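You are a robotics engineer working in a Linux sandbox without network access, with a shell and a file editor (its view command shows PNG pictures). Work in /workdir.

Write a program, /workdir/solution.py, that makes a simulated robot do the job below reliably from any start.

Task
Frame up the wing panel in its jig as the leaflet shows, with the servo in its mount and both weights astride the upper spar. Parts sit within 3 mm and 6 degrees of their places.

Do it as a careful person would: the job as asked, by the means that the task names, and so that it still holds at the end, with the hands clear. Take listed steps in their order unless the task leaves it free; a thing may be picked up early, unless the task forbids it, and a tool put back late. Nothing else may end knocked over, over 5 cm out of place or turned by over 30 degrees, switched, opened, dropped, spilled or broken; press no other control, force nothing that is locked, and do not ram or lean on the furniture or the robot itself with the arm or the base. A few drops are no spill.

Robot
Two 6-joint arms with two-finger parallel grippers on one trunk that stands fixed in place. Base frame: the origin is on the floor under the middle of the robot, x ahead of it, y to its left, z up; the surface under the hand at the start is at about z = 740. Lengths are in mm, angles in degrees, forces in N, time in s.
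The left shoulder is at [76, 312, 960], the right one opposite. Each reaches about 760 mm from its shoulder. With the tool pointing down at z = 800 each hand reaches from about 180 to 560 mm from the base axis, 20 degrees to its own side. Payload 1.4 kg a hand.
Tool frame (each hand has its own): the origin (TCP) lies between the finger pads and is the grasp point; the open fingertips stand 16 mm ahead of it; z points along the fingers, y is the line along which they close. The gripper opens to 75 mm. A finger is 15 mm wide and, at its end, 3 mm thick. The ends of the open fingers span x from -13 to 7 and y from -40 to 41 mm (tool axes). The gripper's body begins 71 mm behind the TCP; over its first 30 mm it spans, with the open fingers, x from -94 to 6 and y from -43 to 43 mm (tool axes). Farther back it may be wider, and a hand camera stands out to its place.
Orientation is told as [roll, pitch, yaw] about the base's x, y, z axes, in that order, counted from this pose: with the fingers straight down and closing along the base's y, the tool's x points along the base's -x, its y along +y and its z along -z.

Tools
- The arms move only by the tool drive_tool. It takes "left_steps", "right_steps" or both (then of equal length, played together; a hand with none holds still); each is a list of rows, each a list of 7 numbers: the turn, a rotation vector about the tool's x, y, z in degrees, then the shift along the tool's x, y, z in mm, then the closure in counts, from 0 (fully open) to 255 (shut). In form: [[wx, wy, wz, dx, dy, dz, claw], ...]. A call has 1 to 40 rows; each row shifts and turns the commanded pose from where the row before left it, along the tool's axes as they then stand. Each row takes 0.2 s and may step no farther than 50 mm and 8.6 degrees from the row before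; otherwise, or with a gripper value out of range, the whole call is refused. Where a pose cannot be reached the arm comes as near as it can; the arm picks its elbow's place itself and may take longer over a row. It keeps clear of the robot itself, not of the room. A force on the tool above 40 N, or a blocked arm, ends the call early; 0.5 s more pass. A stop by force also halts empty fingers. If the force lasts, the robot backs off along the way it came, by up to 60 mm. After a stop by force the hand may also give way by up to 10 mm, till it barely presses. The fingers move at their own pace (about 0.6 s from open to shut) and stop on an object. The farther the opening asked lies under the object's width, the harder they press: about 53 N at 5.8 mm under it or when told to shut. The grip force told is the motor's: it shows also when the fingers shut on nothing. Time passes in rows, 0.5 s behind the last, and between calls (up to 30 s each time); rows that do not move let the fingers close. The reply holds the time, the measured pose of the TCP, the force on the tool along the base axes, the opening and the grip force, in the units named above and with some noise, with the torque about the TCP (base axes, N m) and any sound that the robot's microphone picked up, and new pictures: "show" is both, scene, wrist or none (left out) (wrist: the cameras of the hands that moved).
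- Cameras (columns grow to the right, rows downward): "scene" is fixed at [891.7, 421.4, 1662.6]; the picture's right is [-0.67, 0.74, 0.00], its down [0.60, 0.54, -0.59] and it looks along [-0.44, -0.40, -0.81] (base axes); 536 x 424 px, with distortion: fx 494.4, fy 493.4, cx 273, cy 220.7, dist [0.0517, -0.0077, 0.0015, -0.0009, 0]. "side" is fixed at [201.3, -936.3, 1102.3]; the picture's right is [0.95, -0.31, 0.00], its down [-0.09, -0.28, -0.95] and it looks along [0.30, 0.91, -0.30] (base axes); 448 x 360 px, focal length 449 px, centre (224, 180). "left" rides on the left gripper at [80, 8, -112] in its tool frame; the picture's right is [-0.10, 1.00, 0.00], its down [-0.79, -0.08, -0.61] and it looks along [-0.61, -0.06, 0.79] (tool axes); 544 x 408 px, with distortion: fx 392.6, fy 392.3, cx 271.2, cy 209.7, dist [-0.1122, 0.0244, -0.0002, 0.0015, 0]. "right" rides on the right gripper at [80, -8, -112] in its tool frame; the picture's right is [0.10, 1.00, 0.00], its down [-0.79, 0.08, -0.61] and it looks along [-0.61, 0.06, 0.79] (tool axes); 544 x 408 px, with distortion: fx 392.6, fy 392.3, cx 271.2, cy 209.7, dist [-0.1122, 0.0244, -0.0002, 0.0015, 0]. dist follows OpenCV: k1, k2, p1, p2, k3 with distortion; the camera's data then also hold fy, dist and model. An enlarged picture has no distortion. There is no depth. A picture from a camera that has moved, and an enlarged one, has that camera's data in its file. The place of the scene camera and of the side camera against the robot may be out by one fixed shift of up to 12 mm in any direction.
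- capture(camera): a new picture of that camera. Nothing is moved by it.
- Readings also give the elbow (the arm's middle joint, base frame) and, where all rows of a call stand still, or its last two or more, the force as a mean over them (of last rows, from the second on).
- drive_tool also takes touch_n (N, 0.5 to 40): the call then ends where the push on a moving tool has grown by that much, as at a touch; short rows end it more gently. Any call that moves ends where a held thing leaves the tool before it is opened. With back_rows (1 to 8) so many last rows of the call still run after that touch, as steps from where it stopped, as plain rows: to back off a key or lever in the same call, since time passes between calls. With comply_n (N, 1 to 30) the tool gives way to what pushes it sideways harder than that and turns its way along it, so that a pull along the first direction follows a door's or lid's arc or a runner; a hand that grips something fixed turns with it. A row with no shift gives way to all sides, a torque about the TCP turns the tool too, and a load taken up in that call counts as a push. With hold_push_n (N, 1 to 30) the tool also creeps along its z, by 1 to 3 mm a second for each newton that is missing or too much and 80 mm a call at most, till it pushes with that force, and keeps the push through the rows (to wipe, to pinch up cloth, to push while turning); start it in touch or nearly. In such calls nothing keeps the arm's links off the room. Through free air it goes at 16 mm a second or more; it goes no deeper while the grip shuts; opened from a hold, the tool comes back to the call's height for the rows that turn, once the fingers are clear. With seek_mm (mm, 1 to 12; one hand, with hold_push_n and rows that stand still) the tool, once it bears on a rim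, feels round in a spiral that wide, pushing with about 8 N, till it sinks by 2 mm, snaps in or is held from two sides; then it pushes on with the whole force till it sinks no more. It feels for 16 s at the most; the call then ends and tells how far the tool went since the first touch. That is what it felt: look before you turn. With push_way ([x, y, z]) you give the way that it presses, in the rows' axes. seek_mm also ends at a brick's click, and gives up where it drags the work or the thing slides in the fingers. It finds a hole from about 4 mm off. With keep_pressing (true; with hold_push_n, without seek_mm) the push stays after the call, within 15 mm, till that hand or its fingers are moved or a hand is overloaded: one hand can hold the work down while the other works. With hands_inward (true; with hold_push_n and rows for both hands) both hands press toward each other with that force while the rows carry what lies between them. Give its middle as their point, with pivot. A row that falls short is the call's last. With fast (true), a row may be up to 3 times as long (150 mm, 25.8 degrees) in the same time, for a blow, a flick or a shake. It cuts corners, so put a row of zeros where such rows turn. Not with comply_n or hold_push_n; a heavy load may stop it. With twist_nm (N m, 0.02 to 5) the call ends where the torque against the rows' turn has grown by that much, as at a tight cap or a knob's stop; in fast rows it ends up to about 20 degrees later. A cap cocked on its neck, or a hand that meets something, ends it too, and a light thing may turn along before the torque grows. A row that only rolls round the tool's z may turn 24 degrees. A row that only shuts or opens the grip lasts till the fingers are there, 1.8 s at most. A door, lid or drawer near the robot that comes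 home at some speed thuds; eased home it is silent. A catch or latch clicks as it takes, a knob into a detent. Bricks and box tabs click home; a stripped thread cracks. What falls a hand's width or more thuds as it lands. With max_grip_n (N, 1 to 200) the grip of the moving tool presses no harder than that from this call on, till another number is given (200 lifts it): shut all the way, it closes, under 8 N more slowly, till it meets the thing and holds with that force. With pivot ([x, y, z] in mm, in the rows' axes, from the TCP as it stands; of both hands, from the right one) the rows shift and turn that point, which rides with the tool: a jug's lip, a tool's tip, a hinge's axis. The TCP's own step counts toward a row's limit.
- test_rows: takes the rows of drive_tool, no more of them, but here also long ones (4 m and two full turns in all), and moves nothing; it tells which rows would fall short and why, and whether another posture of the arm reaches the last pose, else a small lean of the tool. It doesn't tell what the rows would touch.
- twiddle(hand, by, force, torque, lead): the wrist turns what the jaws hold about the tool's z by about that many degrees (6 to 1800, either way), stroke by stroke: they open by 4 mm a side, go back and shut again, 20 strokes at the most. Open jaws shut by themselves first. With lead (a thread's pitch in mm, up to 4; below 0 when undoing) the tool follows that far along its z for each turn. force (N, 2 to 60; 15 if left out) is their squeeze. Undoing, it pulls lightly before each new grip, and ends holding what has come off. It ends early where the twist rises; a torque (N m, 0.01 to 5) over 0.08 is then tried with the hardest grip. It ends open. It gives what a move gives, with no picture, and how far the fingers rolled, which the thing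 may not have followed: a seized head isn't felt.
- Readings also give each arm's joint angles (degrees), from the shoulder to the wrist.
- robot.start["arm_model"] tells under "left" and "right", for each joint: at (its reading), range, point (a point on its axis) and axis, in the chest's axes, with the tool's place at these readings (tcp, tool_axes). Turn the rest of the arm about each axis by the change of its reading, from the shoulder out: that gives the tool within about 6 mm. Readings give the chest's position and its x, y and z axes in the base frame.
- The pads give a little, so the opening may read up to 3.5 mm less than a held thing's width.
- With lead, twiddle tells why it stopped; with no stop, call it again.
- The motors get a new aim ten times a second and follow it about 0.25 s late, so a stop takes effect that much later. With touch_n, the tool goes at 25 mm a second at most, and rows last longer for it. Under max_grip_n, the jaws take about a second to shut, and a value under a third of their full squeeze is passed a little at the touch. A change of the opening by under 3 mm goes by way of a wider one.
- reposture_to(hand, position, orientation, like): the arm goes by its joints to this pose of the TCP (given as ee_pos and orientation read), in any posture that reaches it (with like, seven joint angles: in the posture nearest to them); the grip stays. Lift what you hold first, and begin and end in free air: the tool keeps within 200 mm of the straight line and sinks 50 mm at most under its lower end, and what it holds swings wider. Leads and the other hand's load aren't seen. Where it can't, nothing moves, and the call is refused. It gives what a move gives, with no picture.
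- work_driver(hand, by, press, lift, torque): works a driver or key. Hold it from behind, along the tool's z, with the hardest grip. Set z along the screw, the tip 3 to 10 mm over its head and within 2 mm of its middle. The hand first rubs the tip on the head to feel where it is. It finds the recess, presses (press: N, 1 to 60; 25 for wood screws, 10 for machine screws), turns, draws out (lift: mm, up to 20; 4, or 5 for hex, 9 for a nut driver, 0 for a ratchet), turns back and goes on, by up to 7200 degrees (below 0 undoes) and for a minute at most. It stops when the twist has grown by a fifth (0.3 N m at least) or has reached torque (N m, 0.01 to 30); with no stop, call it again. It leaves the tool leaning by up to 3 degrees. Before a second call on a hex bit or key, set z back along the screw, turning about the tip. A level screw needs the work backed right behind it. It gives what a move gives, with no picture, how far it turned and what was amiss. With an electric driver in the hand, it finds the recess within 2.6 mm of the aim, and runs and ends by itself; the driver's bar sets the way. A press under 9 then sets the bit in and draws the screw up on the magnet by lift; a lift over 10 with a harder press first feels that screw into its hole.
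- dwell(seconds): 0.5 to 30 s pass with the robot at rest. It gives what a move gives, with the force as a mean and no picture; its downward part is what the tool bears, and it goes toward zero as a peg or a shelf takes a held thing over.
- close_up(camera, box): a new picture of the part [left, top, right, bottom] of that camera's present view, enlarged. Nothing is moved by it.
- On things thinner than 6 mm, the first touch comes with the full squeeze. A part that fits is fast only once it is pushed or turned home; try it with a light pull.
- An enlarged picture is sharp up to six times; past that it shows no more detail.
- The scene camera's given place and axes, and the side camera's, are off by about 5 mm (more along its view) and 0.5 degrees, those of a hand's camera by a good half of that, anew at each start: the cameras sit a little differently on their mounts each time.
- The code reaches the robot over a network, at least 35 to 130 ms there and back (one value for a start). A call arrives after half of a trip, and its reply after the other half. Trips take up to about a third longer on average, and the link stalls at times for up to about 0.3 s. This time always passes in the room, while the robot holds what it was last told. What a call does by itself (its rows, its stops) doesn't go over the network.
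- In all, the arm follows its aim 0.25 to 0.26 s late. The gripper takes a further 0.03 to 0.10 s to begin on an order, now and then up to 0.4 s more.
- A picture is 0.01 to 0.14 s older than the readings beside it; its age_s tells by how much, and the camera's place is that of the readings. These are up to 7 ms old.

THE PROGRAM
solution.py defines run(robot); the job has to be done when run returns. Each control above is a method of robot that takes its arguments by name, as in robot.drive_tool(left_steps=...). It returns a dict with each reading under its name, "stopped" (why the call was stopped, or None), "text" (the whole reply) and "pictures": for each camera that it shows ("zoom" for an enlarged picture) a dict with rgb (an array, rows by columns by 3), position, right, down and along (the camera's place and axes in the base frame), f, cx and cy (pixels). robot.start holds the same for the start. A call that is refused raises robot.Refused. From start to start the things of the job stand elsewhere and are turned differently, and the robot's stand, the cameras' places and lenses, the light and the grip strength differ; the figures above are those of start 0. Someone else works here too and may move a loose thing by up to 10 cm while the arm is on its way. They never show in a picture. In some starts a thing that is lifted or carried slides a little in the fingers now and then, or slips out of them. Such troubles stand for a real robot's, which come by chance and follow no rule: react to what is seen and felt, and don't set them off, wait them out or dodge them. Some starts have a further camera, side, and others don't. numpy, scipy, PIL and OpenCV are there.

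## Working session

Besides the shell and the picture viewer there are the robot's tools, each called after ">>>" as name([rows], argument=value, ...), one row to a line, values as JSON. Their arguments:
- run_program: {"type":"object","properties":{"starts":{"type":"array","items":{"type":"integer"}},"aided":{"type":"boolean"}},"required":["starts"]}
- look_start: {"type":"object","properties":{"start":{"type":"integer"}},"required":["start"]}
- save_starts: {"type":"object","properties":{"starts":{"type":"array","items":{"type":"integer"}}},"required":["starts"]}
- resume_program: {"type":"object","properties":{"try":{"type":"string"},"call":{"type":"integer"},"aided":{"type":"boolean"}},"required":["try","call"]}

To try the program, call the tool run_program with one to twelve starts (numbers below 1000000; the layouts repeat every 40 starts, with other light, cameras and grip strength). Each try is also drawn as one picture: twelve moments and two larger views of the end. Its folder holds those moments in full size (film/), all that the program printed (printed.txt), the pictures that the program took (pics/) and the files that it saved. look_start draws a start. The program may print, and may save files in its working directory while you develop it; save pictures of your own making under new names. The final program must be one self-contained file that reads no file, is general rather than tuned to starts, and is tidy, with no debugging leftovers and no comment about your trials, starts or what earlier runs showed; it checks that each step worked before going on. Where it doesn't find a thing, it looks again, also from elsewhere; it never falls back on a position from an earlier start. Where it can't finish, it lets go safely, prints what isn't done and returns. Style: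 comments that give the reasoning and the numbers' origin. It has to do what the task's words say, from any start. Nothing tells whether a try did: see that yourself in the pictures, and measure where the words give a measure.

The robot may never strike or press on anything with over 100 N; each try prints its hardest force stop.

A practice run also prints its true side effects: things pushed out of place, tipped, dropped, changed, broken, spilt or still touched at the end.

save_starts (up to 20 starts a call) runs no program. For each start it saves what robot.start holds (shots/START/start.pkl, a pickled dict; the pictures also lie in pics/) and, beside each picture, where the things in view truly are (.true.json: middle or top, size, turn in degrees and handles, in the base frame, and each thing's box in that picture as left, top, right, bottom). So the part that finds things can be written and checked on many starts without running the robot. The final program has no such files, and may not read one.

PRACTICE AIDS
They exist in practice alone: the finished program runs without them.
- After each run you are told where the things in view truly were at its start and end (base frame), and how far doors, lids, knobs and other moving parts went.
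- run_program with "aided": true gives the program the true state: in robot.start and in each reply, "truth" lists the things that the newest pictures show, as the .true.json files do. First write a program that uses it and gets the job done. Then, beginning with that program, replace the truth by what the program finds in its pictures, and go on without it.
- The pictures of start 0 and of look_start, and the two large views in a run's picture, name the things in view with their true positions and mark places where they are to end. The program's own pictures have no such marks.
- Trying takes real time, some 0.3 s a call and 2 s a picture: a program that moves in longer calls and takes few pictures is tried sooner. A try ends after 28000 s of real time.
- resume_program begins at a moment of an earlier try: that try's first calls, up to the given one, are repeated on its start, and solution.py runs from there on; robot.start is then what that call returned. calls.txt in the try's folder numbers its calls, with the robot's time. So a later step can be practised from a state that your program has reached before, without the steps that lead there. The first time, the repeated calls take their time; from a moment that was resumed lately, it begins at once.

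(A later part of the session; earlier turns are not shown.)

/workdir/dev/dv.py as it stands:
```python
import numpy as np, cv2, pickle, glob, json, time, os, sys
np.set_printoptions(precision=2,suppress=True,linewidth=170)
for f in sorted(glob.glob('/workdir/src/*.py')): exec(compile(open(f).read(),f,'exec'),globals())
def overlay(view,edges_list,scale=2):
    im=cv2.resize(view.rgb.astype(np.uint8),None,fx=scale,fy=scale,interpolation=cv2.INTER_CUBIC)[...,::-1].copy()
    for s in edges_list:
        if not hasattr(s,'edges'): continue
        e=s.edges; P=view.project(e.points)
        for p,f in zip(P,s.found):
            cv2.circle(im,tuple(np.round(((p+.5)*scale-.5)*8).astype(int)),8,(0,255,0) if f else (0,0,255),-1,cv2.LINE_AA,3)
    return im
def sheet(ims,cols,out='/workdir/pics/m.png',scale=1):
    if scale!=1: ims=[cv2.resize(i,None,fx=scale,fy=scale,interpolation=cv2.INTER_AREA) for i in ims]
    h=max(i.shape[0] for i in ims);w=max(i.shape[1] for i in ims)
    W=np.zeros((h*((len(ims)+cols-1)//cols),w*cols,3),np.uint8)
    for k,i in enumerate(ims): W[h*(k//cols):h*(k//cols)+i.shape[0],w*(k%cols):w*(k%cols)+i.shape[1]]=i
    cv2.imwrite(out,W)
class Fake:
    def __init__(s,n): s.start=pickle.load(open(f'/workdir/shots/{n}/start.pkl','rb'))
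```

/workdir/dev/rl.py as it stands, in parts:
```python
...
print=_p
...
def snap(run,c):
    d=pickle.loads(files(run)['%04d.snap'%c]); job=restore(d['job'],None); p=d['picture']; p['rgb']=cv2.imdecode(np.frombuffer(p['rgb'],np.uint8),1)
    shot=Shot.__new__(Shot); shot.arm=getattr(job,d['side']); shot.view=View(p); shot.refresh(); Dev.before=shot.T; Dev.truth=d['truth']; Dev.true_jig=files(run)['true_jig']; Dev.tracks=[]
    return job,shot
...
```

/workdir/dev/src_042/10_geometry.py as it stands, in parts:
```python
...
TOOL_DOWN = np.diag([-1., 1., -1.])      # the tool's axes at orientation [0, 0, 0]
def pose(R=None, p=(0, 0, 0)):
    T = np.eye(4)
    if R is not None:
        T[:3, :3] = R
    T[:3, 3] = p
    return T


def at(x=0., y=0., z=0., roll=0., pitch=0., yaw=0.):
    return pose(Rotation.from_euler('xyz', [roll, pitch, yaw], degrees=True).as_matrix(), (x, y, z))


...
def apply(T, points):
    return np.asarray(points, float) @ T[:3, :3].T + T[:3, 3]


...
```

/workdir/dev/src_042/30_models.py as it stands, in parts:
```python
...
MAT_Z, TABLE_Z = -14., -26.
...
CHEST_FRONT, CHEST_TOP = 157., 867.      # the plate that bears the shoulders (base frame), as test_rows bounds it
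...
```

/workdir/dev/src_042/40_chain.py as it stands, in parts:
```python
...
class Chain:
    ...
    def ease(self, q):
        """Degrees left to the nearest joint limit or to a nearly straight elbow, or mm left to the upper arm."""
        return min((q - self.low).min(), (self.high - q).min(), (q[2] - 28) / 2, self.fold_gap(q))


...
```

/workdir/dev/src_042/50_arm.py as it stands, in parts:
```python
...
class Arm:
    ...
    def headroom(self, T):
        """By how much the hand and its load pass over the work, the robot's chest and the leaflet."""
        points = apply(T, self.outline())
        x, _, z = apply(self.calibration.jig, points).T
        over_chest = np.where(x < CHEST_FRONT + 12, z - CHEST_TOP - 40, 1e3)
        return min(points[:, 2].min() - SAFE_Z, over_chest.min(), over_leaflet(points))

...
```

```bash
cd /workdir && cat src/60_cell.py src/65_finding.py
```

```text
# ======================================================================================
# The work cell: what lies where, and looking at it with the hands' cameras.
# ======================================================================================

class Thing:
    """A part.  Its pose T is in the jig's frame, in the tool's while a hand holds it, and None while it is lost."""

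    def __init__(self, kind, T=None):
        self.kind, self.T = kind, T
        self.holder, self.placed, self.last_seen, self.hints, self.sought = None, False, None, [], False

    def where(self):
        return self.T if self.holder is None else self.holder.tool() @ self.T

    def middle(self):
        return apply(self.where(), self.kind.middle)

    def square(self):
        """The pads square a held part up and centre it; it can only slide and turn between them."""
        nominal = self.holder.move.grasp.tool @ FINGERTIP
        slid = to_twist(inv(nominal) @ inv(self.T) @ FINGERTIP) * (0, 1, 0, 1, 0, 1)
        self.T = FINGERTIP @ inv(nominal @ from_twist(slid))

    def lose(self, *hints):
        """Forgets the pose; hints are poses in which the part may well be found."""
        self.last_seen, self.hints = self.middle(), list(hints)
        if self.holder is not None:
            self.holder.load = None
        self.T, self.holder, self.placed, self.sought = None, None, False, False


class Shot:
    """A hand camera's picture, with the camera's pose in the jig's frame and that pose's covariance."""

    def __init__(self, arm, zoom=1., toward=(0., 0.)):
        height, width = arm.lens['rgb'].shape[:2]
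        half = np.array([width, height]) / 2 / zoom
        middle = np.clip(np.array(toward) * arm.lens['f'] + (arm.lens['cx'], arm.lens['cy']),
                         half, (width, height) - half)
        frame = np.r_[middle - half, middle + half].round().astype(int).tolist()
        self.arm, self.view = arm, View(arm.robot.close_up(camera=arm.side, box=frame)['pictures']['zoom'])
        arm.q = arm.chain.solve(self.view.told @ inv(arm.mount), arm.q)[0]
        self.refresh()

    def refresh(self):
        calibration = self.arm.calibration
        self.T, self.H = calibration.camera(self.arm.side, self.arm.chain, self.arm.mount, self.arm.q)
        self.cov = self.H @ calibration.cov @ self.H.T

    def pixels(self, points):
        return self.view.project(apply(inv(self.T), points))

    def ground(self, pixels, z):
        """Where the rays through pixels meet the level z."""
        rays = self.view.rays(pixels) @ self.T[:3, :3].T
        return self.T[:3, 3] + rays * (z - self.T[2, 3]) / np.minimum(rays[..., 2:], -.05)


class Relief:
    """The height of solids round a point, as drawn from far above at two pixels a millimetre."""

    def __init__(self, things, middle):
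        far = 1e5
        view = View(dict(rgb=np.zeros((720, 720, 3)), f=2 * far, cx=360, cy=360, position=(*middle[:2], far),
                         right=(1, 0, 0), down=(0, -1, 0), along=(0, 0, -1)))
        nearness = Drawing(view, [(solid, inv(view.told) @ T) for solid, T in things], -UP).nearness
        self.middle = np.array(middle[:2])
        self.grown = {0: np.maximum(far - 1 / np.maximum(nearness, .5 / far), TABLE_Z).astype(np.float32)}

    def under(self, points, margin=0.):
        """The greatest height within the margin round each point; with a negative margin, the least."""
        if margin not in self.grown:
            size = int(4 * abs(margin)) + 1
            self.grown[margin] = (cv2.dilate if margin > 0 else cv2.erode)(self.grown[0], np.ones((size, size)))
        cells = np.clip((points[..., :2] - self.middle) * (2, -2) + 360.5, 0, 719).astype(int)
        return self.grown[margin][cells[..., 1], cells[..., 0]]

    def clearance(self, points, margin=0.):
        return (points[..., 2] - self.under(points, margin)).min(-1)

    def settled(self, kind, T):
        """A part's pose after it has been rocked, by 3 mm at its ends at most, to where it lies lowest."""
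        def dropped(P):
            return shifted(P, -UP * self.clearance(apply(P, kind.surface), -1))

        middle, corners = apply(T, kind.middle), apply(T, kind.corners)
        axes = np.array([long_axis(corners), np.cross(UP, long_axis(corners))])
        per_mm = axes / np.maximum(np.ptp(corners @ axes[::-1].T, axis=0) / 2, 18)[:, None]
        for step in 1.2, .9, .5, .25, .15:
            T = min((swung(T, middle, way @ per_mm * step) for way in product((0, -1, 1), repeat=2)),
                    key=lambda P: apply(dropped(P), kind.middle)[2])
        return dropped(T)

    def slides(self, points, ray):
        """The shifts along a downward ray that lay points on the relief, shortest first.

        There are two where it is unsure whether the points meet a step or pass it.
        """
        shifts = np.arange(-80, 80, .25)[:, None] * ray / np.linalg.norm(ray)
        on, past = (np.argmax(np.r_[self.clearance(points + shifts[:-1, None], margin) <= 0, True])
                    for margin in (-1, -6))
        return sorted(shifts[[on, past] if past > on + 24 else [on]], key=np.linalg.norm)


def floored(information, degrees, mm):
    """Information that claims no more than this accuracy."""
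    return np.linalg.solve(np.eye(6) + information @ spread(degrees, mm), information)


def likelier(plain, other):
    """Of two sightings the plainer one, unless the other explains clearly more."""
    return other if other.merit() > plain.merit() + 8 + .05 * plain.count else plain


class Cell:
    def __init__(self, robot):
        self.calibration = Calibration()
        self.arms = self.left, self.right = [Arm(robot, side, self.calibration) for side in ('left', 'right')]
        self.things = []

    def other(self, arm):
        return self.left if arm is self.right else self.right

    def take_turn(self, arm):
        """The arms work one at a time, and the idle one looks on."""
        if not self.other(arm).parked:
            self.other(arm).park()
            self.look(self.other(arm), 1.8, (0, 0, 0))      # its close-ups need a good first guess
        return arm

    def lying(self, without=None):
        return [(t.kind.solid, t.T) for t in self.things if t.T is not None and not t.holder and t is not without]

    def relief(self, middle, without=None):
        return Relief([(JIG, np.eye(4)), (MAT, np.eye(4))] + self.lying(without), middle)

    def depth(self, thing, T):
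        """How far a part at some pose lies under the tops of other things."""
        return -self.relief(apply(T, thing.kind.middle), thing).clearance(apply(T, thing.kind.surface), -2)

    def backdrop(self, shot, without=None, camera=None):
        """All that is known to be about, but for one thing or the jig, as the camera sees it."""
        into = inv(shot.T if camera is None else camera)
        bench = [(MAT, np.eye(4)), (CHEST, inv(self.calibration.jig))] + [(JIG, np.eye(4))] * (without is not JIG)
        things = [(solid, into @ T) for solid, T in bench + self.lying(without)]
        for arm in self.arms:
            tool = inv(shot.T) @ arm.tool()
            things += [(fingers_solid(arm.opening), tool), (WRIST, tool)]
            if arm.load is not None and arm.load is not without:
                things.append((arm.load.kind.solid, tool @ arm.load.T))
        return Drawing(shot.view, things, into[:3, 2])

    def learn_from_jig(self, shot):
        """Corrects the calibration by what the picture shows of the jig; False if it shows too little."""
        seen, view = inv(shot.T), shot.view
        cov = carried(shot.T, shot.cov) + spread(.03, .15)
        best = Sighting(seen, cov)
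        if np.trace(shot.cov[3:, 3:]) < 12 ** 2:
            best = track(self.backdrop(shot, JIG), JIG, seen, 2 * cov)
        if not best.good(.6, 60):          # too far out for the edges: begin with the blue clips
            red, blue, light = view.hues()
            spots = np.array([patch.mean(0) for patch in blobs((blue - red > .55) & (light > 25), 6)])
            if len(spots) >= 6:
                for T in match_spots(view, spots, CLIPS, seen, 1.5 * cov + carried(shot.T, spread(1, 2))):
                    other = track(self.backdrop(shot, JIG, inv(T)), JIG, T, spread(.7, 1.5))
                    best = max(best, other, key=Sighting.merit) if best.count else other
        if not best.good(.6, 60):
            return False
        information = floored(best.information, .03, .1)
        back = adjoint(inv(best.T))
        self.calibration.update(shot.H, to_twist(seen @ inv(best.T)), back.T @ information @ back)
        shot.refresh()
        return True

    def learn_from_fingers(self, arm):
        """Finds the open fingers in the hand's own camera, which tells how that camera sits on the hand."""
        shot, seen = Shot(arm, 2., (0, .08)), inv(arm.camera_mount())
        backdrop = Drawing(shot.view, [(WRIST, seen)], shot.T[2, :3])
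        best = track(backdrop, fingers_solid(arm.opening, 'black'), seen, spread(.5, 2.5))
        if best.good(.6, 80):
            H, back = np.zeros_like(shot.H), adjoint(inv(best.T))
            H[:, self.calibration.first[arm.side] + Calibration.MOUNT] = np.eye(6)
            self.calibration.update(H, to_twist(seen @ inv(best.T)), back.T @ floored(best.information, 1, .2) @ back)
        return best.good(.6, 80)

    def look(self, arm, zoom=1., toward=None):
        """A picture, enlarged toward a point of the jig's frame if one is given."""
        if toward is not None:
            toward = apply(inv(arm.tool() @ arm.camera_mount()), toward)
        shot = Shot(arm, zoom, (0., 0.) if toward is None else toward[:2] / toward[2])
        shot.sees_jig = self.learn_from_jig(shot)
        if not shot.sees_jig and zoom > 1 and self.look(arm).sees_jig:      # the whole view may show it
            shot.sees_jig = True
            shot.refresh()
        if not shot.sees_jig:              # away from the postures it has learnt, the calibration is 2 to 4 mm out
            shot.cov = shot.cov + spread(.5, 1.5)
        return shot

    def past_chest(self, camera, point):
        """Whether a camera has a clear view of a point past the robot's chest."""
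        eye, target = apply(self.calibration.jig, [camera[:3, 3], point])
        return np.interp(CHEST_TOP, (target[2], eye[2]), (target[0], eye[0])) > CHEST_FRONT + 25

    def vantage(self, point, distance, yaws, lean=-10):
        """An arm, and a pose from which its camera has the point above the fingers; earlier yaws are preferred."""
        options = [(abs(pitch - lean) / 20 + rank / 2 + arm.parked, arm, yaw, pitch) for arm in self.arms
                   for rank, yaw in enumerate(yaws) for pitch in range(-40, 41, 10)]
        for _, arm, yaw, pitch in sorted(options, key=lambda option: option[0]):
            spot = apply(arm.mount, distance * np.array([0, -.26, .965]))
            T = at(*point, yaw=yaw) @ at(pitch=pitch) @ pose(TOOL_DOWN) @ at(*-spot)
            if self.past_chest(T @ arm.mount, point) and arm.headroom(T) > -10 and arm.ease(T) > 4:
                return arm, T
        raise Unreachable(f'no hand can look at {np.round(point)}')

    def look_at(self, point, distance, zoom=1., yaws=(0, 30, -30, 60, -60, 90, -90), lean=-10):
        arm, T = self.vantage(point, distance, yaws, lean)
        self.take_turn(arm).travel(T, 0)
        return self.look(arm, zoom, point)

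    def look_over(self, thing, again=False):
        """A close look at a lying part, from a side that shows its length; again: from another side."""
        if isinstance(thing.kind, Strip):
            across = (heading(thing.T) + 90) % 180 - 90
            return self.look_at(thing.middle(), 275, 1, across + np.array([0, 15, -15, 180]), -25 if again else -10)
        side = 1 if (thing.middle()[1] > 0) != again else -1
        return self.look_at(thing.middle(), 230, 1.4, side * np.array([35, 20, -35, 50, -20]))

    def sight(self, shot, backdrop, kind, T, cov):
        """Tracks a part expected at T in the jig's frame, allowing for the camera's own uncertainty."""
        seen = inv(shot.T) @ T
        sighting = track(backdrop, kind.solid, seen, cov + carried(inv(seen), shot.cov))
        sighting.T = shot.T @ sighting.T
        if kind in (SPRUCE_SPAR, CARBON_SPAR):     # a square bar looks much the same rolled, and rests on a face
            roll = np.degrees(np.arctan2(sighting.T[2, 0], sighting.T[2, 2]))
            sighting.T = sighting.T @ at(*kind.middle, pitch=roll) @ at(*-kind.middle)
        return sighting

    def rests(self, shot, thing, T):
        """A picture tells a small part's distance poorly, so it is slid along the line of sight until it rests."""
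        middle = apply(T, thing.kind.middle)
        slides = self.relief(middle, thing).slides(apply(T, thing.kind.surface), middle - shot.T[:3, 3])
        return [shifted(T, slide) for slide in slides]

    def settle(self, shot, thing, T):
        """The nearest pose in which a part that seems to be at T is at rest.  Ribs stand only in their clips."""
        kind, T = thing.kind, self.rests(shot, thing, T)[0]
        return T if isinstance(kind, Rib) else self.relief(apply(T, kind.middle), thing).settled(kind, T)

    def locate(self, shot, thing, share=.5):
        """Updates a lying part's pose; False if it isn't seen about where it was."""
        kind, backdrop = thing.kind, self.backdrop(shot, thing)
        if isinstance(kind, Block):        # it may have been pushed about, but it cannot hover
            resting = self.relief(thing.middle(), thing).settled(kind, thing.T)
            resting = resting if gap(resting, thing.T)[0] < 5 else thing.T      # else it is down in a close fit
            pushed = carried(inv(resting) @ at(*thing.middle()), spread([4, 4, 6], [3.5, 3.5, 1]))
            sighting = likelier(*(self.sight(shot, backdrop, kind, resting, cov) for cov in (kind.LYING, pushed)))
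        else:
            # A rib seen edge-on tells little of its height, so it is taken to stand as it did if that fits.
            sighting = self.sight(shot, backdrop, kind, thing.T, kind.LYING)
            if not sighting.good(share):
                sighting = likelier(sighting, self.sight(shot, backdrop, kind, thing.T, kind.ASKEW))
        if sighting.good(share):
            thing.T = sighting.T
            if isinstance(kind, Block) and shot.sees_jig:
                rested = self.rests(shot, thing, thing.T)[0]
                thing.T = rested if gap(rested, thing.T)[0] < 5 else thing.T
        return sighting.good(share)

    def locate_at(self, shot, thing, place):
        """Likewise for a part that should be in a place, but may have stayed on its guides."""
        kind, backdrop = thing.kind, self.backdrop(shot, thing)
        sighting = likelier(self.sight(shot, backdrop, kind, place.T, kind.SEATED),
                            self.sight(shot, backdrop, kind, thing.T, kind.ASKEW))
        if kind is SERVO:                  # it would fit the wrong way round as well
< truncated lines 276-415 >
...t nothing known explains."""
        coloured, gaps = hue_masks(shot.view)[hue], int(shot.view.f / 150)
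        new = grown(~grown(~(coloured & bare(backdrop, hue)), 1), 1)      # without specks and fringes
        joined = new = ~grown(~grown(new, gaps), gaps)
        for _ in range(int(shot.view.f / 30)):     # a part that lies on others stands out only between them
            joined = grown(joined, 1) & (coloured | new)
        found = []
        for pixels in blobs(joined, 30):
            pixels = pixels[encloses(footprint(pixels[new[tuple(pixels.T[::-1])]]), pixels)]
            points = shot.ground(pixels, MAT_Z + 7)
            area = (apply(inv(shot.T), points)[:, 2] ** 3).sum() / shot.view.f ** 2 / (shot.T[2, 3] - MAT_Z - 7)
            if 50 < area < 20000:
                x, y, _ = points.mean(0)
                if TABLE_X[0] < x < TABLE_X[1] and TABLE_Y[0] < y < TABLE_Y[1]:
                    found.append(Patch(hue, points[::len(points) // 300 + 1], area))
        return found

    def outline_guesses(self, shot, thing, backdrop, near):
        """(score, pose) pairs in which a long part's outline would cover the patch nearest to a point."""
        kind = thing.kind
        patches = [patch for patch in self.patches(shot, kind.hue, backdrop) if patch.area > 150]
        if not patches:
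            return []
        patch = min(patches, key=lambda patch: np.linalg.norm(patch.points - near, axis=1).min() - patch.area / 50)
        points, area, centre, axis = patch.points, patch.area, patch.middle, patch.axis
        level = np.median(self.relief(centre).under(centre + 16 * RING))
        slope = patch.slope + 90 * isinstance(kind, Strip)
        spots, scored = kind.solid.corners - kind.middle, []
        for rest, yaw in product(kind.RESTS, (slope, slope + 180)[:2 - kind.reversible]):
            R = (at(yaw=yaw) @ rest)[:3, :3]
            middle = shot.ground(shot.pixels(centre), level - (spots @ R[2]).min())
            outline = footprint(shot.ground(shot.pixels(middle + spots @ R.T), centre[2]))
            size = cv2.contourArea(outline.astype(np.float32))
            along, reach = points @ axis, outline @ axis[:2]
            # A patch may be cut short or joined to another, so the part may lie at either end of it.
            ends = along.min() - reach.min(), along.max() - reach.max()
            for shift in (np.mean(ends), *(ends if abs(ends[0] - ends[1]) > 12 else ())):
                inside = encloses(outline, points - shift * axis).mean() * area
                scored.append((inside / (area + size - inside), pose(R, middle + shift * axis) @ at(*-kind.middle)))
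        return scored

    def swept_guesses(self, shot, thing, backdrop, near):
        """(score, pose) pairs for a block near a point, on any of its faces, and leaning where there is a step."""
        kind, rings = thing.kind, self.relief(near).under(near + np.multiply.outer((18, 28, 40), RING))
        heights = rings[np.argmax(np.ptp(rings, axis=1) > 6)]
        downhill = -(heights - heights.mean()) @ RING
        axis = np.cross(UP, downhill) / max(np.linalg.norm(downhill), 1e-9)
        leans = (0, 13, 26, 39) if np.ptp(heights) > 6 else (0,)
        middle = shot.ground(shot.pixels(near), np.median(heights) + kind.size.min() / 2)
        poses = [inv(shot.T) @ pose(turn(axis * lean * DEG), middle) @ at(yaw=yaw) @ rest @ at(*-kind.middle)
                 for rest in kind.RESTS for lean in leans for yaw in range(0, 360 // (1 + kind.reversible), 10)]
        coloured = hue_masks(shot.view)[kind.hue] & bare(backdrop, kind.hue)
        return [(score, shot.T @ T) for score, T in sweep(backdrop, kind.solid, poses, coloured)]

    def guesses(self, shot, thing, backdrop, near):
        """The best few resting poses that differ from each other."""
        kind, distinct = thing.kind, []
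        scored = (self.swept_guesses if isinstance(kind, Block) else self.outline_guesses)(shot, thing, backdrop, near)
        for _, T in sorted(scored, key=lambda item: -item[0]):
            if len(distinct) < kind.GUESSES and all(kind.differ(T, other, 8, 20) for other in distinct):
                distinct.append(T)
        rested = [T for guess in distinct for T in self.rests(shot, thing, guess)]
        return rested if isinstance(kind, Block) else [self.sloped(shot, thing, T) for T in rested]

    def sloped(self, shot, thing, T):
        """A long part with one end let down as far as it will go."""
        middle, points = apply(T, thing.kind.middle), apply(T, thing.kind.surface)
        relief, across = self.relief(middle), np.cross(UP, long_axis(points))
        T = max((swung(T, middle, across * slope * DEG) for slope in np.arange(-12, 12.1, .5)),
                key=lambda P: relief.clearance(apply(P, thing.kind.surface), -1))
        return self.rests(shot, thing, T)[0]

    @staticmethod
    def fills(shot, backdrop, kind, T):
        """Any pair of edges may fit a strip, so an unexplained colour must lie between them and end there."""
        drawing = Drawing(shot.view, [(kind.solid, inv(shot.T) @ T)], backdrop.up, backdrop)
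        coloured, ground, light = hue_masks(shot.view)[kind.hue], bare(backdrop, kind.hue), shot.view.smooth.mean(2)
        inside = drawing.face >= drawing.first
        around = grown(inside, 7) & ~grown(inside, 3) & ground
        within, beyond = (inside & ground & coloured).sum(), (around & coloured).sum()
        if isinstance(kind, Block):        # its shape tells enough, and gloss and shadows hide its hue
            return within > .12 * inside.sum() and beyond < .6 * around.sum()
        if within <= max(.3 * (inside & ground).sum(), .12 * inside.sum()) or beyond >= .3 * around.sum():
            return False
        # A wooden floor beyond the bench has the hue of balsa, but lies in the shade.
        expected = np.exp(drawing.looks[drawing.face[inside], 1].mean()) * np.percentile(light[around], 75)
        return np.median(light[inside]) > .45 * expected

    def candidates(self, shot, thing, backdrop, near):
        """The poses near a point in which the part fits this picture fairly."""
        kind, found = thing.kind, []
        cov = carried(at(*kind.middle), kind.GUESSED)
        for T in self.guesses(shot, thing, backdrop, near):
            sighting = self.sight(shot, backdrop, kind, T, cov)
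            if sighting.good(.4):
                sighting = self.sight(shot, backdrop, kind, self.rests(shot, thing, sighting.T)[0], cov / 9)
                if self.fills(shot, backdrop, kind, sighting.T):
                    found.append(self.rests(shot, thing, sighting.T)[0])
        return found

    def identify(self, looks, thing, poses):
        """Of some poses, the sighting that fits some (shot, backdrop) pairs best, and whether that is beyond doubt."""
        kind, rated = thing.kind, []
        for T in poses:
            sightings = [self.sight(*look, kind, T, carried(at(*kind.middle), kind.GUESSED / 9)) for look in looks]
            shot, best = max(zip(looks, sightings), key=lambda pair: pair[1].merit(2))
            rated.append((sum(sighting.merit(2) for sighting in sightings), best, shot[0]))
        merit, best, shot = max(rated, key=lambda item: item[0], default=(0, None, None))
        if best is None or not best.good(.6, 60):
            return Sighting(None, None), False
        rival = max([other[0] for other in rated if kind.differ(best.T, other[1].T, np.inf, 45)], default=0)
        best.T = self.settle(shot, thing, best.T)
        return best, best.good(.8) and merit - rival > .25 * best.count

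    def look_into(self, kind, point, slope, T, side):
        """A close look at a patch with its long axis at some heading, or at the part if its pose T is roughly known."""
        if not isinstance(kind, Strip):
            yaws = (0, 30, -30, 60, -60, 90, -90) if side == 0 else np.array([75, 100, 50, -75, -100]) * (-1) ** side
            return self.look_at(point, 220, 2.2 if isinstance(kind, Block) else 1.3, yaws, (-10, -10, -10, 25)[side])
        if side in (1, 2) and T is not None:       # which way round a strip lies shows best in its end
            end = (-1) ** side
            yaw = (heading(T) - 90 * end + 180) % 360 - 180
            return self.look_at(apply(T, (0, 150 * end, 4)), 200, 2.2, yaw + np.array([0, 20, -20, 40, -40]), -20)
        yaws = slope % 180 - 90 + np.array([0, 180, -180, 20, -20] if side % 2 == 0 else [180, -180, 30, -30])
        return self.look_at(point, 300, 1, yaws, -10 if side < 2 else -35)

    def inspect(self, thing, lead):
        """Looks closely at a patch, and from further sides while it is unsure how the part lies."""
        point, looks, poses, best = lead.middle, [], [], Sighting(None, None)
        for side in range(4):
            try:
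                shot = self.look_into(thing.kind, point, lead.slope, best.T, side)
            except Unreachable:
                continue
            looks.append((shot, self.backdrop(shot)))
            poses += self.candidates(shot, thing, looks[-1][1], point)
            best, sure = self.identify(looks, thing, poses)
            if best.T is not None:
                aimed, point = point, apply(best.T, thing.kind.middle)
                if sure and np.linalg.norm((point - aimed)[:2]) < 40:
                    break
            elif len(looks) > 1 and not poses:
                break
        thing.T = best.T if best.good(KNOWN_BY) else None
        return thing.T is not None

    def survey(self, x, y, lean):
        """Notes the unexplained patches round a point."""
        shot = self.look_at((x, y, MAT_Z), 380, lean=lean)
        backdrop = self.backdrop(shot)
        for hue in sorted({thing.kind.hue for thing in self.things if thing.T is None}):
            self.leads += self.patches(shot, hue, backdrop)

    def follow_leads(self, thing, least):
        """Looks into the patches that could be the part, largest first."""
        kind = thing.kind
        for lead in sorted((lead for lead in self.leads if lead.could_be(kind, least)), key=lambda lead: -lead.area):
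            if lead in self.leads:
                self.leads = [other for other in self.leads
                              if other.hue != kind.hue or np.linalg.norm(other.middle - lead.middle) > 25]
                if self.inspect(thing, lead):
                    if lead.area > 2.3 * np.sort(kind.size)[1:].prod():      # two weights side by side
                        self.leads.append(lead)
                    return

    def follow_hint(self, thing):
        thing.T, seen = thing.hints.pop(), False
        try:
            seen = self.locate(self.look_over(thing), thing, KNOWN_BY)
        finally:
            thing.T = thing.T if seen else None

    def find(self, thing):
        """Searches the bench, beginning where the part was last seen, and then once more from other angles."""
        spots = NEAR_SPOTS + FAR_SPOTS if isinstance(thing.kind, Block) else FAR_SPOTS + NEAR_SPOTS
        if thing.last_seen is not None:
            x, y, _ = thing.last_seen
            spots = ([(max(x + ahead, -220), y) for ahead in (20, -70, 110)]
                     + sorted(spots, key=lambda spot: abs(spot[1] - y)))
            self.leads = []
        tries = [(self.follow_hint, thing)] * len(thing.hints) + [(self.follow_leads, thing, .6)]
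        for aside, lean in (0, 0), (-70, -30):
            for x, y in spots:
                tries += [(self.survey, x, y + aside, lean), (self.follow_leads, thing, .6)]
            tries += [(self.follow_leads, thing, .15)]
        thing.sought = True
        for action, *arguments in tries:
            if thing.T is None:
                try:
                    action(*arguments)
                except Trouble as trouble:
                    print(trouble)
        return thing.T is not None

    def warmths(self, shot, rib):
        """How warm a rib in the rack looks, along its top edge and all over; None if it is not seen there."""
        red, blue, light = shot.view.hues()
        backdrop = self.backdrop(shot, rib)
        drawing = Drawing(shot.view, [(rib.kind.solid, inv(shot.T) @ rib.T)], backdrop.up, backdrop)
        x, own = np.r_[-72:-62:3, -49:-33:3, 40:72:4], drawing.face >= drawing.first      # x: between the notches
        pixels = shot.pixels(apply(rib.T, np.c_[x, 0 * x, rib_height(x)])).round()
        column, row = np.clip(pixels, 0, np.array(own.shape[::-1]) - 1).astype(int).T
        top = row[own[row, column]], column[own[row, column]]
        if len(top[0]) >= 10:
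            warmths = np.median((red - blue)[top]), np.median((red - blue)[own])
            if warmths[0] > .2 or np.median(light[top]) > 1.2 * np.median(light[drawing.paint == PAINT['mat']]):
                return warmths

    def stock_ribs(self):
        """Shares the kit's kinds out among the ribs in their rack, as their colours fit best."""
        ribs, found = [Thing(BALSA_RIB, at(RACK_X, y, MAT_Z)) for y in RACK_SLOTS], {}
        self.things = ribs
        for yaws in (-25, 0, 25), (25, 45, 0), (-50, -70):
            unseen = [rib for rib in ribs if found.get(rib) is None]
            if unseen:
                shot = self.look_at((20, np.mean([rib.T[1, 3] for rib in unseen]), 0), 270, yaws=yaws)
                found.update({rib: self.warmths(shot, rib) for rib in unseen})
        self.things = [rib for rib in ribs if found[rib] is not None]
        kinds = [kind for kind in RIB_WARMTHS for _ in range(KIT[kind])]
        misfits = [[np.linalg.norm(np.subtract(found[rib], RIB_WARMTHS[kind])) ** 2 for kind in kinds]
                   for rib in self.things]
        for rib, kind in zip(*linear_sum_assignment(np.reshape(misfits, (-1, len(kinds))))):
            self.things[rib].kind = kinds[kind]

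    def stock_strips(self):
        """Tries each kind of strip on each lane of their rack; lanes that seem empty get a look from another angle."""
        empty = list(LANES)
        for lean in -10, -40:
            if empty:
                shot = self.look_at((-120, np.mean(empty), 0), 270, lean=lean)
                backdrop = self.backdrop(shot)
                for y in list(empty):
                    tries = [(self.sight(shot, backdrop, kind, at(LANE_X, y, LANE_Z, yaw=90), kind.LYING), kind)
                             for kind in KIT if isinstance(kind, Strip)
                             and sum(thing.kind is kind for thing in self.things) < KIT[kind]]
                    sighting, kind = max(tries, key=lambda item: item[0].share * item[0].good())
                    if sighting.good():
                        self.things.append(Thing(kind, sighting.T))
                        empty.remove(y)

    def take_stock(self):
        self.stock_ribs()
        self.stock_strips()
        for kind, count in KIT.items():
            self.things += [Thing(kind) for _ in range(count - sum(thing.kind is kind for thing in self.things))]
```

```bash
cd /workdir && cat dev/rl.py && cat > dev/t9.py <<'E'
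exec(open('/workdir/dev/rl.py').read())
job,shot=snap('042_start265',423)
print('jig', job.calibration.jig[:3,3])
for lead in job.leads:
    if lead.hue=='red': print(lead.middle, lead.area)
point=np.array([-193,260,MAT_Z+7])
for arm in job.arms:
  for dist in (220,260,300,340):
    for yaw in (0,30,-30,60,-60,90,-90,120,-120):
        for pitch in range(-40,41,10):
            spot = apply(arm.mount, dist * np.array([0, -.26, .965]))
            T = at(*point, yaw=yaw) @ at(pitch=pitch) @ pose(TOOL_DOWN) @ at(*-spot)
            eye, target = apply(job.calibration.jig, [(T@arm.mount)[:3, 3], point])
            m=np.interp(CHEST_TOP, (target[2], eye[2]), (target[0], eye[0]))-CHEST_FRONT
            if m>5 and arm.headroom(T)>-10:
                e=arm.ease(T)
                if e>4: print(arm.side,dist,yaw,pitch,round(m),round(arm.headroom(T)),round(e,1), T[:3,3].round())
E
python3 dev/t9.py | head -120; grep -n "CHEST" src/*.py
```

```text
exec(open('/workdir/dev/dv.py').read())
STOP_AT=99;RESUME=''
_p=print
exec(compile(open('/workdir/dev/hook.py').read(),'hook','exec'),globals())
print=_p
np.set_printoptions(precision=2,suppress=True,linewidth=190)
_F={}
def files(run):
    if run not in _F: _F[run]=pickle.load(open('/workdir/runs/'+run+'/files.pkl','rb'))
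    return _F[run]
def snap(run,c):
    d=pickle.loads(files(run)['%04d.snap'%c]); job=restore(d['job'],None); p=d['picture']; p['rgb']=cv2.imdecode(np.frombuffer(p['rgb'],np.uint8),1)
    shot=Shot.__new__(Shot); shot.arm=getattr(job,d['side']); shot.view=View(p); shot.refresh(); Dev.before=shot.T; Dev.truth=d['truth']; Dev.true_jig=files(run)['true_jig']; Dev.tracks=[]
    return job,shot
def moves(run,side,state='step00.state'):
    """(call, rows of joint aims, q before, q after)"""
    F=files(run); k=sorted(k for k in F if k.endswith('.state'))[0]; job=restore(F[k],None); arm=getattr(job,side); first=Dev.calls; T=arm.aim; q=arm.q; a=arm.aimed; out=[]
    for c,name,k,r in F['replies']:
        if c>first and name=='drive_tool' and side+'_steps' in k:
            aims=[a]
            for row in k[side+'_steps']:
                T=T@from_twist(np.r_[np.array(row[:3])*DEG,row[3:6]]); a=arm.chain.solve(T,a)[0]; aims.append(a)
            read=at(*r[side+'_ee_pos'],*r[side+'_orientation'])@pose(TOOL_DOWN); q1=arm.chain.solve(read,np.array(r[side+'_joint angles'])[JOINTS])[0]
            out.append((c,np.array(aims),q,q1)); q=q1
    return out
jig [ 355.48 -109.01  764.6 ]
left 220 0 30 19 -5 13.7 [-150.  260.   73.]
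left 220 30 30 15 -5 6.5 [-156.  281.   73.]
left 220 -30 30 19 -5 6.6 [-156.  238.   73.]
left 260 0 30 19 35 16.0 [-145.  261.  113.]
left 260 0 40 39 22 10.9 [-125.  261.  102.]
left 260 30 30 15 35 8.2 [-152.  285.  113.]
left 260 30 40 32 22 14.5 [-135.  295.  102.]
left 260 -30 30 19 35 8.9 [-151.  237.  113.]
left 300 0 30 19 74 10.1 [-140.  263.  152.]
left 300 30 30 15 74 13.9 [-148.  289.  152.]
left 300 30 40 32 60 12.6 [-125.  302.  140.]
left 300 -30 30 19 74 4.5 [-146.  236.  152.]
left 300 60 30 8 -6 13.5 [-169.  307.  152.]
left 300 60 40 18 -9 9.0 [-155.  330.  140.]
left 300 -60 20 6 1 12.0 [-178.  240.  159.]
left 300 -90 -10 9 -8 12.8 [-190.  322.  149.]
left 300 -90 0 9 1 15.9 [-190.  294.  157.]
left 300 -90 10 9 3 16.2 [-190.  265.  161.]
left 300 -90 20 9 1 13.8 [-190.  235.  159.]
left 300 -90 30 9 -6 5.7 [-190.  207.  152.]
left 300 -120 -20 58 44 9.2 [-147.  335.  136.]
left 300 -120 -10 43 -6 12.7 [-160.  312.  149.]
left 300 -120 0 30 1 15.9 [-174.  288.  157.]
left 300 -120 10 20 3 16.4 [-188.  263.  161.]
left 300 -120 20 10 1 14.7 [-203.  237.  159.]
left 340 30 30 15 114 7.9 [-145.  293.  192.]
left 340 60 30 8 33 12.4 [-167.  313.  192.]
left 340 60 40 18 75 10.9 [-151.  342.  179.]
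left 340 -90 -10 9 26 15.1 [-189.  343.  183.]
left 340 -90 0 9 38 15.6 [-189.  309.  194.]
left 340 -90 10 9 42 11.4 [-189.  273.  200.]
left 340 -90 20 9 41 5.0 [-189.  237.  199.]
left 340 -120 -20 58 80 11.6 [-132.  357.  165.]
left 340 -120 -10 43 62 16.5 [-148.  330.  183.]
left 340 -120 0 30 38 15.9 [-165.  300.  194.]
left 340 -120 10 20 42 13.2 [-183.  269.  200.]
left 340 -120 20 10 41 8.9 [-201.  238.  199.]
right 220 -30 30 15 -4 6.4 [-157.  239.   74.]
right 260 -30 30 15 36 8.1 [-153.  235.  114.]
right 260 -30 40 32 23 14.5 [-136.  225.  103.]
right 260 120 -30 82 -4 6.3 [-151.  191.   94.]
right 300 -30 30 15 75 13.8 [-149.  231.  153.]
right 300 -30 40 32 62 17.0 [-126.  217.  142.]
right 300 90 -10 10 -7 13.0 [-190.  197.  149.]
right 300 90 0 9 2 5.3 [-190.  225.  158.]
right 300 120 -40 118 21 14.4 [-124.  147.   97.]
right 300 120 -30 82 41 13.4 [-134.  164.  118.]
right 300 120 -20 60 44 9.3 [-146.  185.  136.]
right 300 120 -10 44 -5 12.9 [-159.  207.  149.]
right 300 120 0 31 1 5.6 [-173.  232.  158.]
right 340 -30 30 15 115 10.6 [-146.  227.  193.]
right 340 -30 40 32 100 7.8 [-116.  210.  180.]
right 340 -60 40 18 77 4.3 [-152.  179.  180.]
right 340 90 -20 11 9 19.2 [-188.  144.  165.]
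right 340 90 -10 10 26 24.3 [-188.  176.  183.]
right 340 120 -40 118 40 22.2 [-105.  117.  115.]
right 340 120 -30 82 66 20.5 [-117.  138.  143.]
right 340 120 -20 60 88 19.2 [-131.  162.  165.]
right 340 120 -10 44 96 17.7 [-147.  189.  183.]
src/30_models.py:104:CHEST_FRONT, CHEST_TOP = 157., 867.      # the plate that bears the shoulders (base frame), as test_rows bounds it
src/30_models.py:105:CHEST = box((-100, CHEST_FRONT + 2), (-465, 465), (800, CHEST_TOP), 'robot')
src/50_arm.py:25:    return np.maximum(x - CHEST_FRONT, z - CHEST_TOP).min()
src/50_arm.py:105:        over_chest = np.where(x < CHEST_FRONT + 12, z - CHEST_TOP - 40, 1e3)
src/50_arm.py:245:        out = CHEST_FRONT + 25 - x[z < CHEST_TOP].min(initial=1e3)
src/60_cell.py:145:        bench = [(MAT, np.eye(4)), (CHEST, inv(self.calibration.jig))] + [(JIG, np.eye(4))] * (without is not JIG)
src/60_cell.py:203:        return np.interp(CHEST_TOP, (target[2], eye[2]), (target[0], eye[0])) > CHEST_FRONT + 25
```

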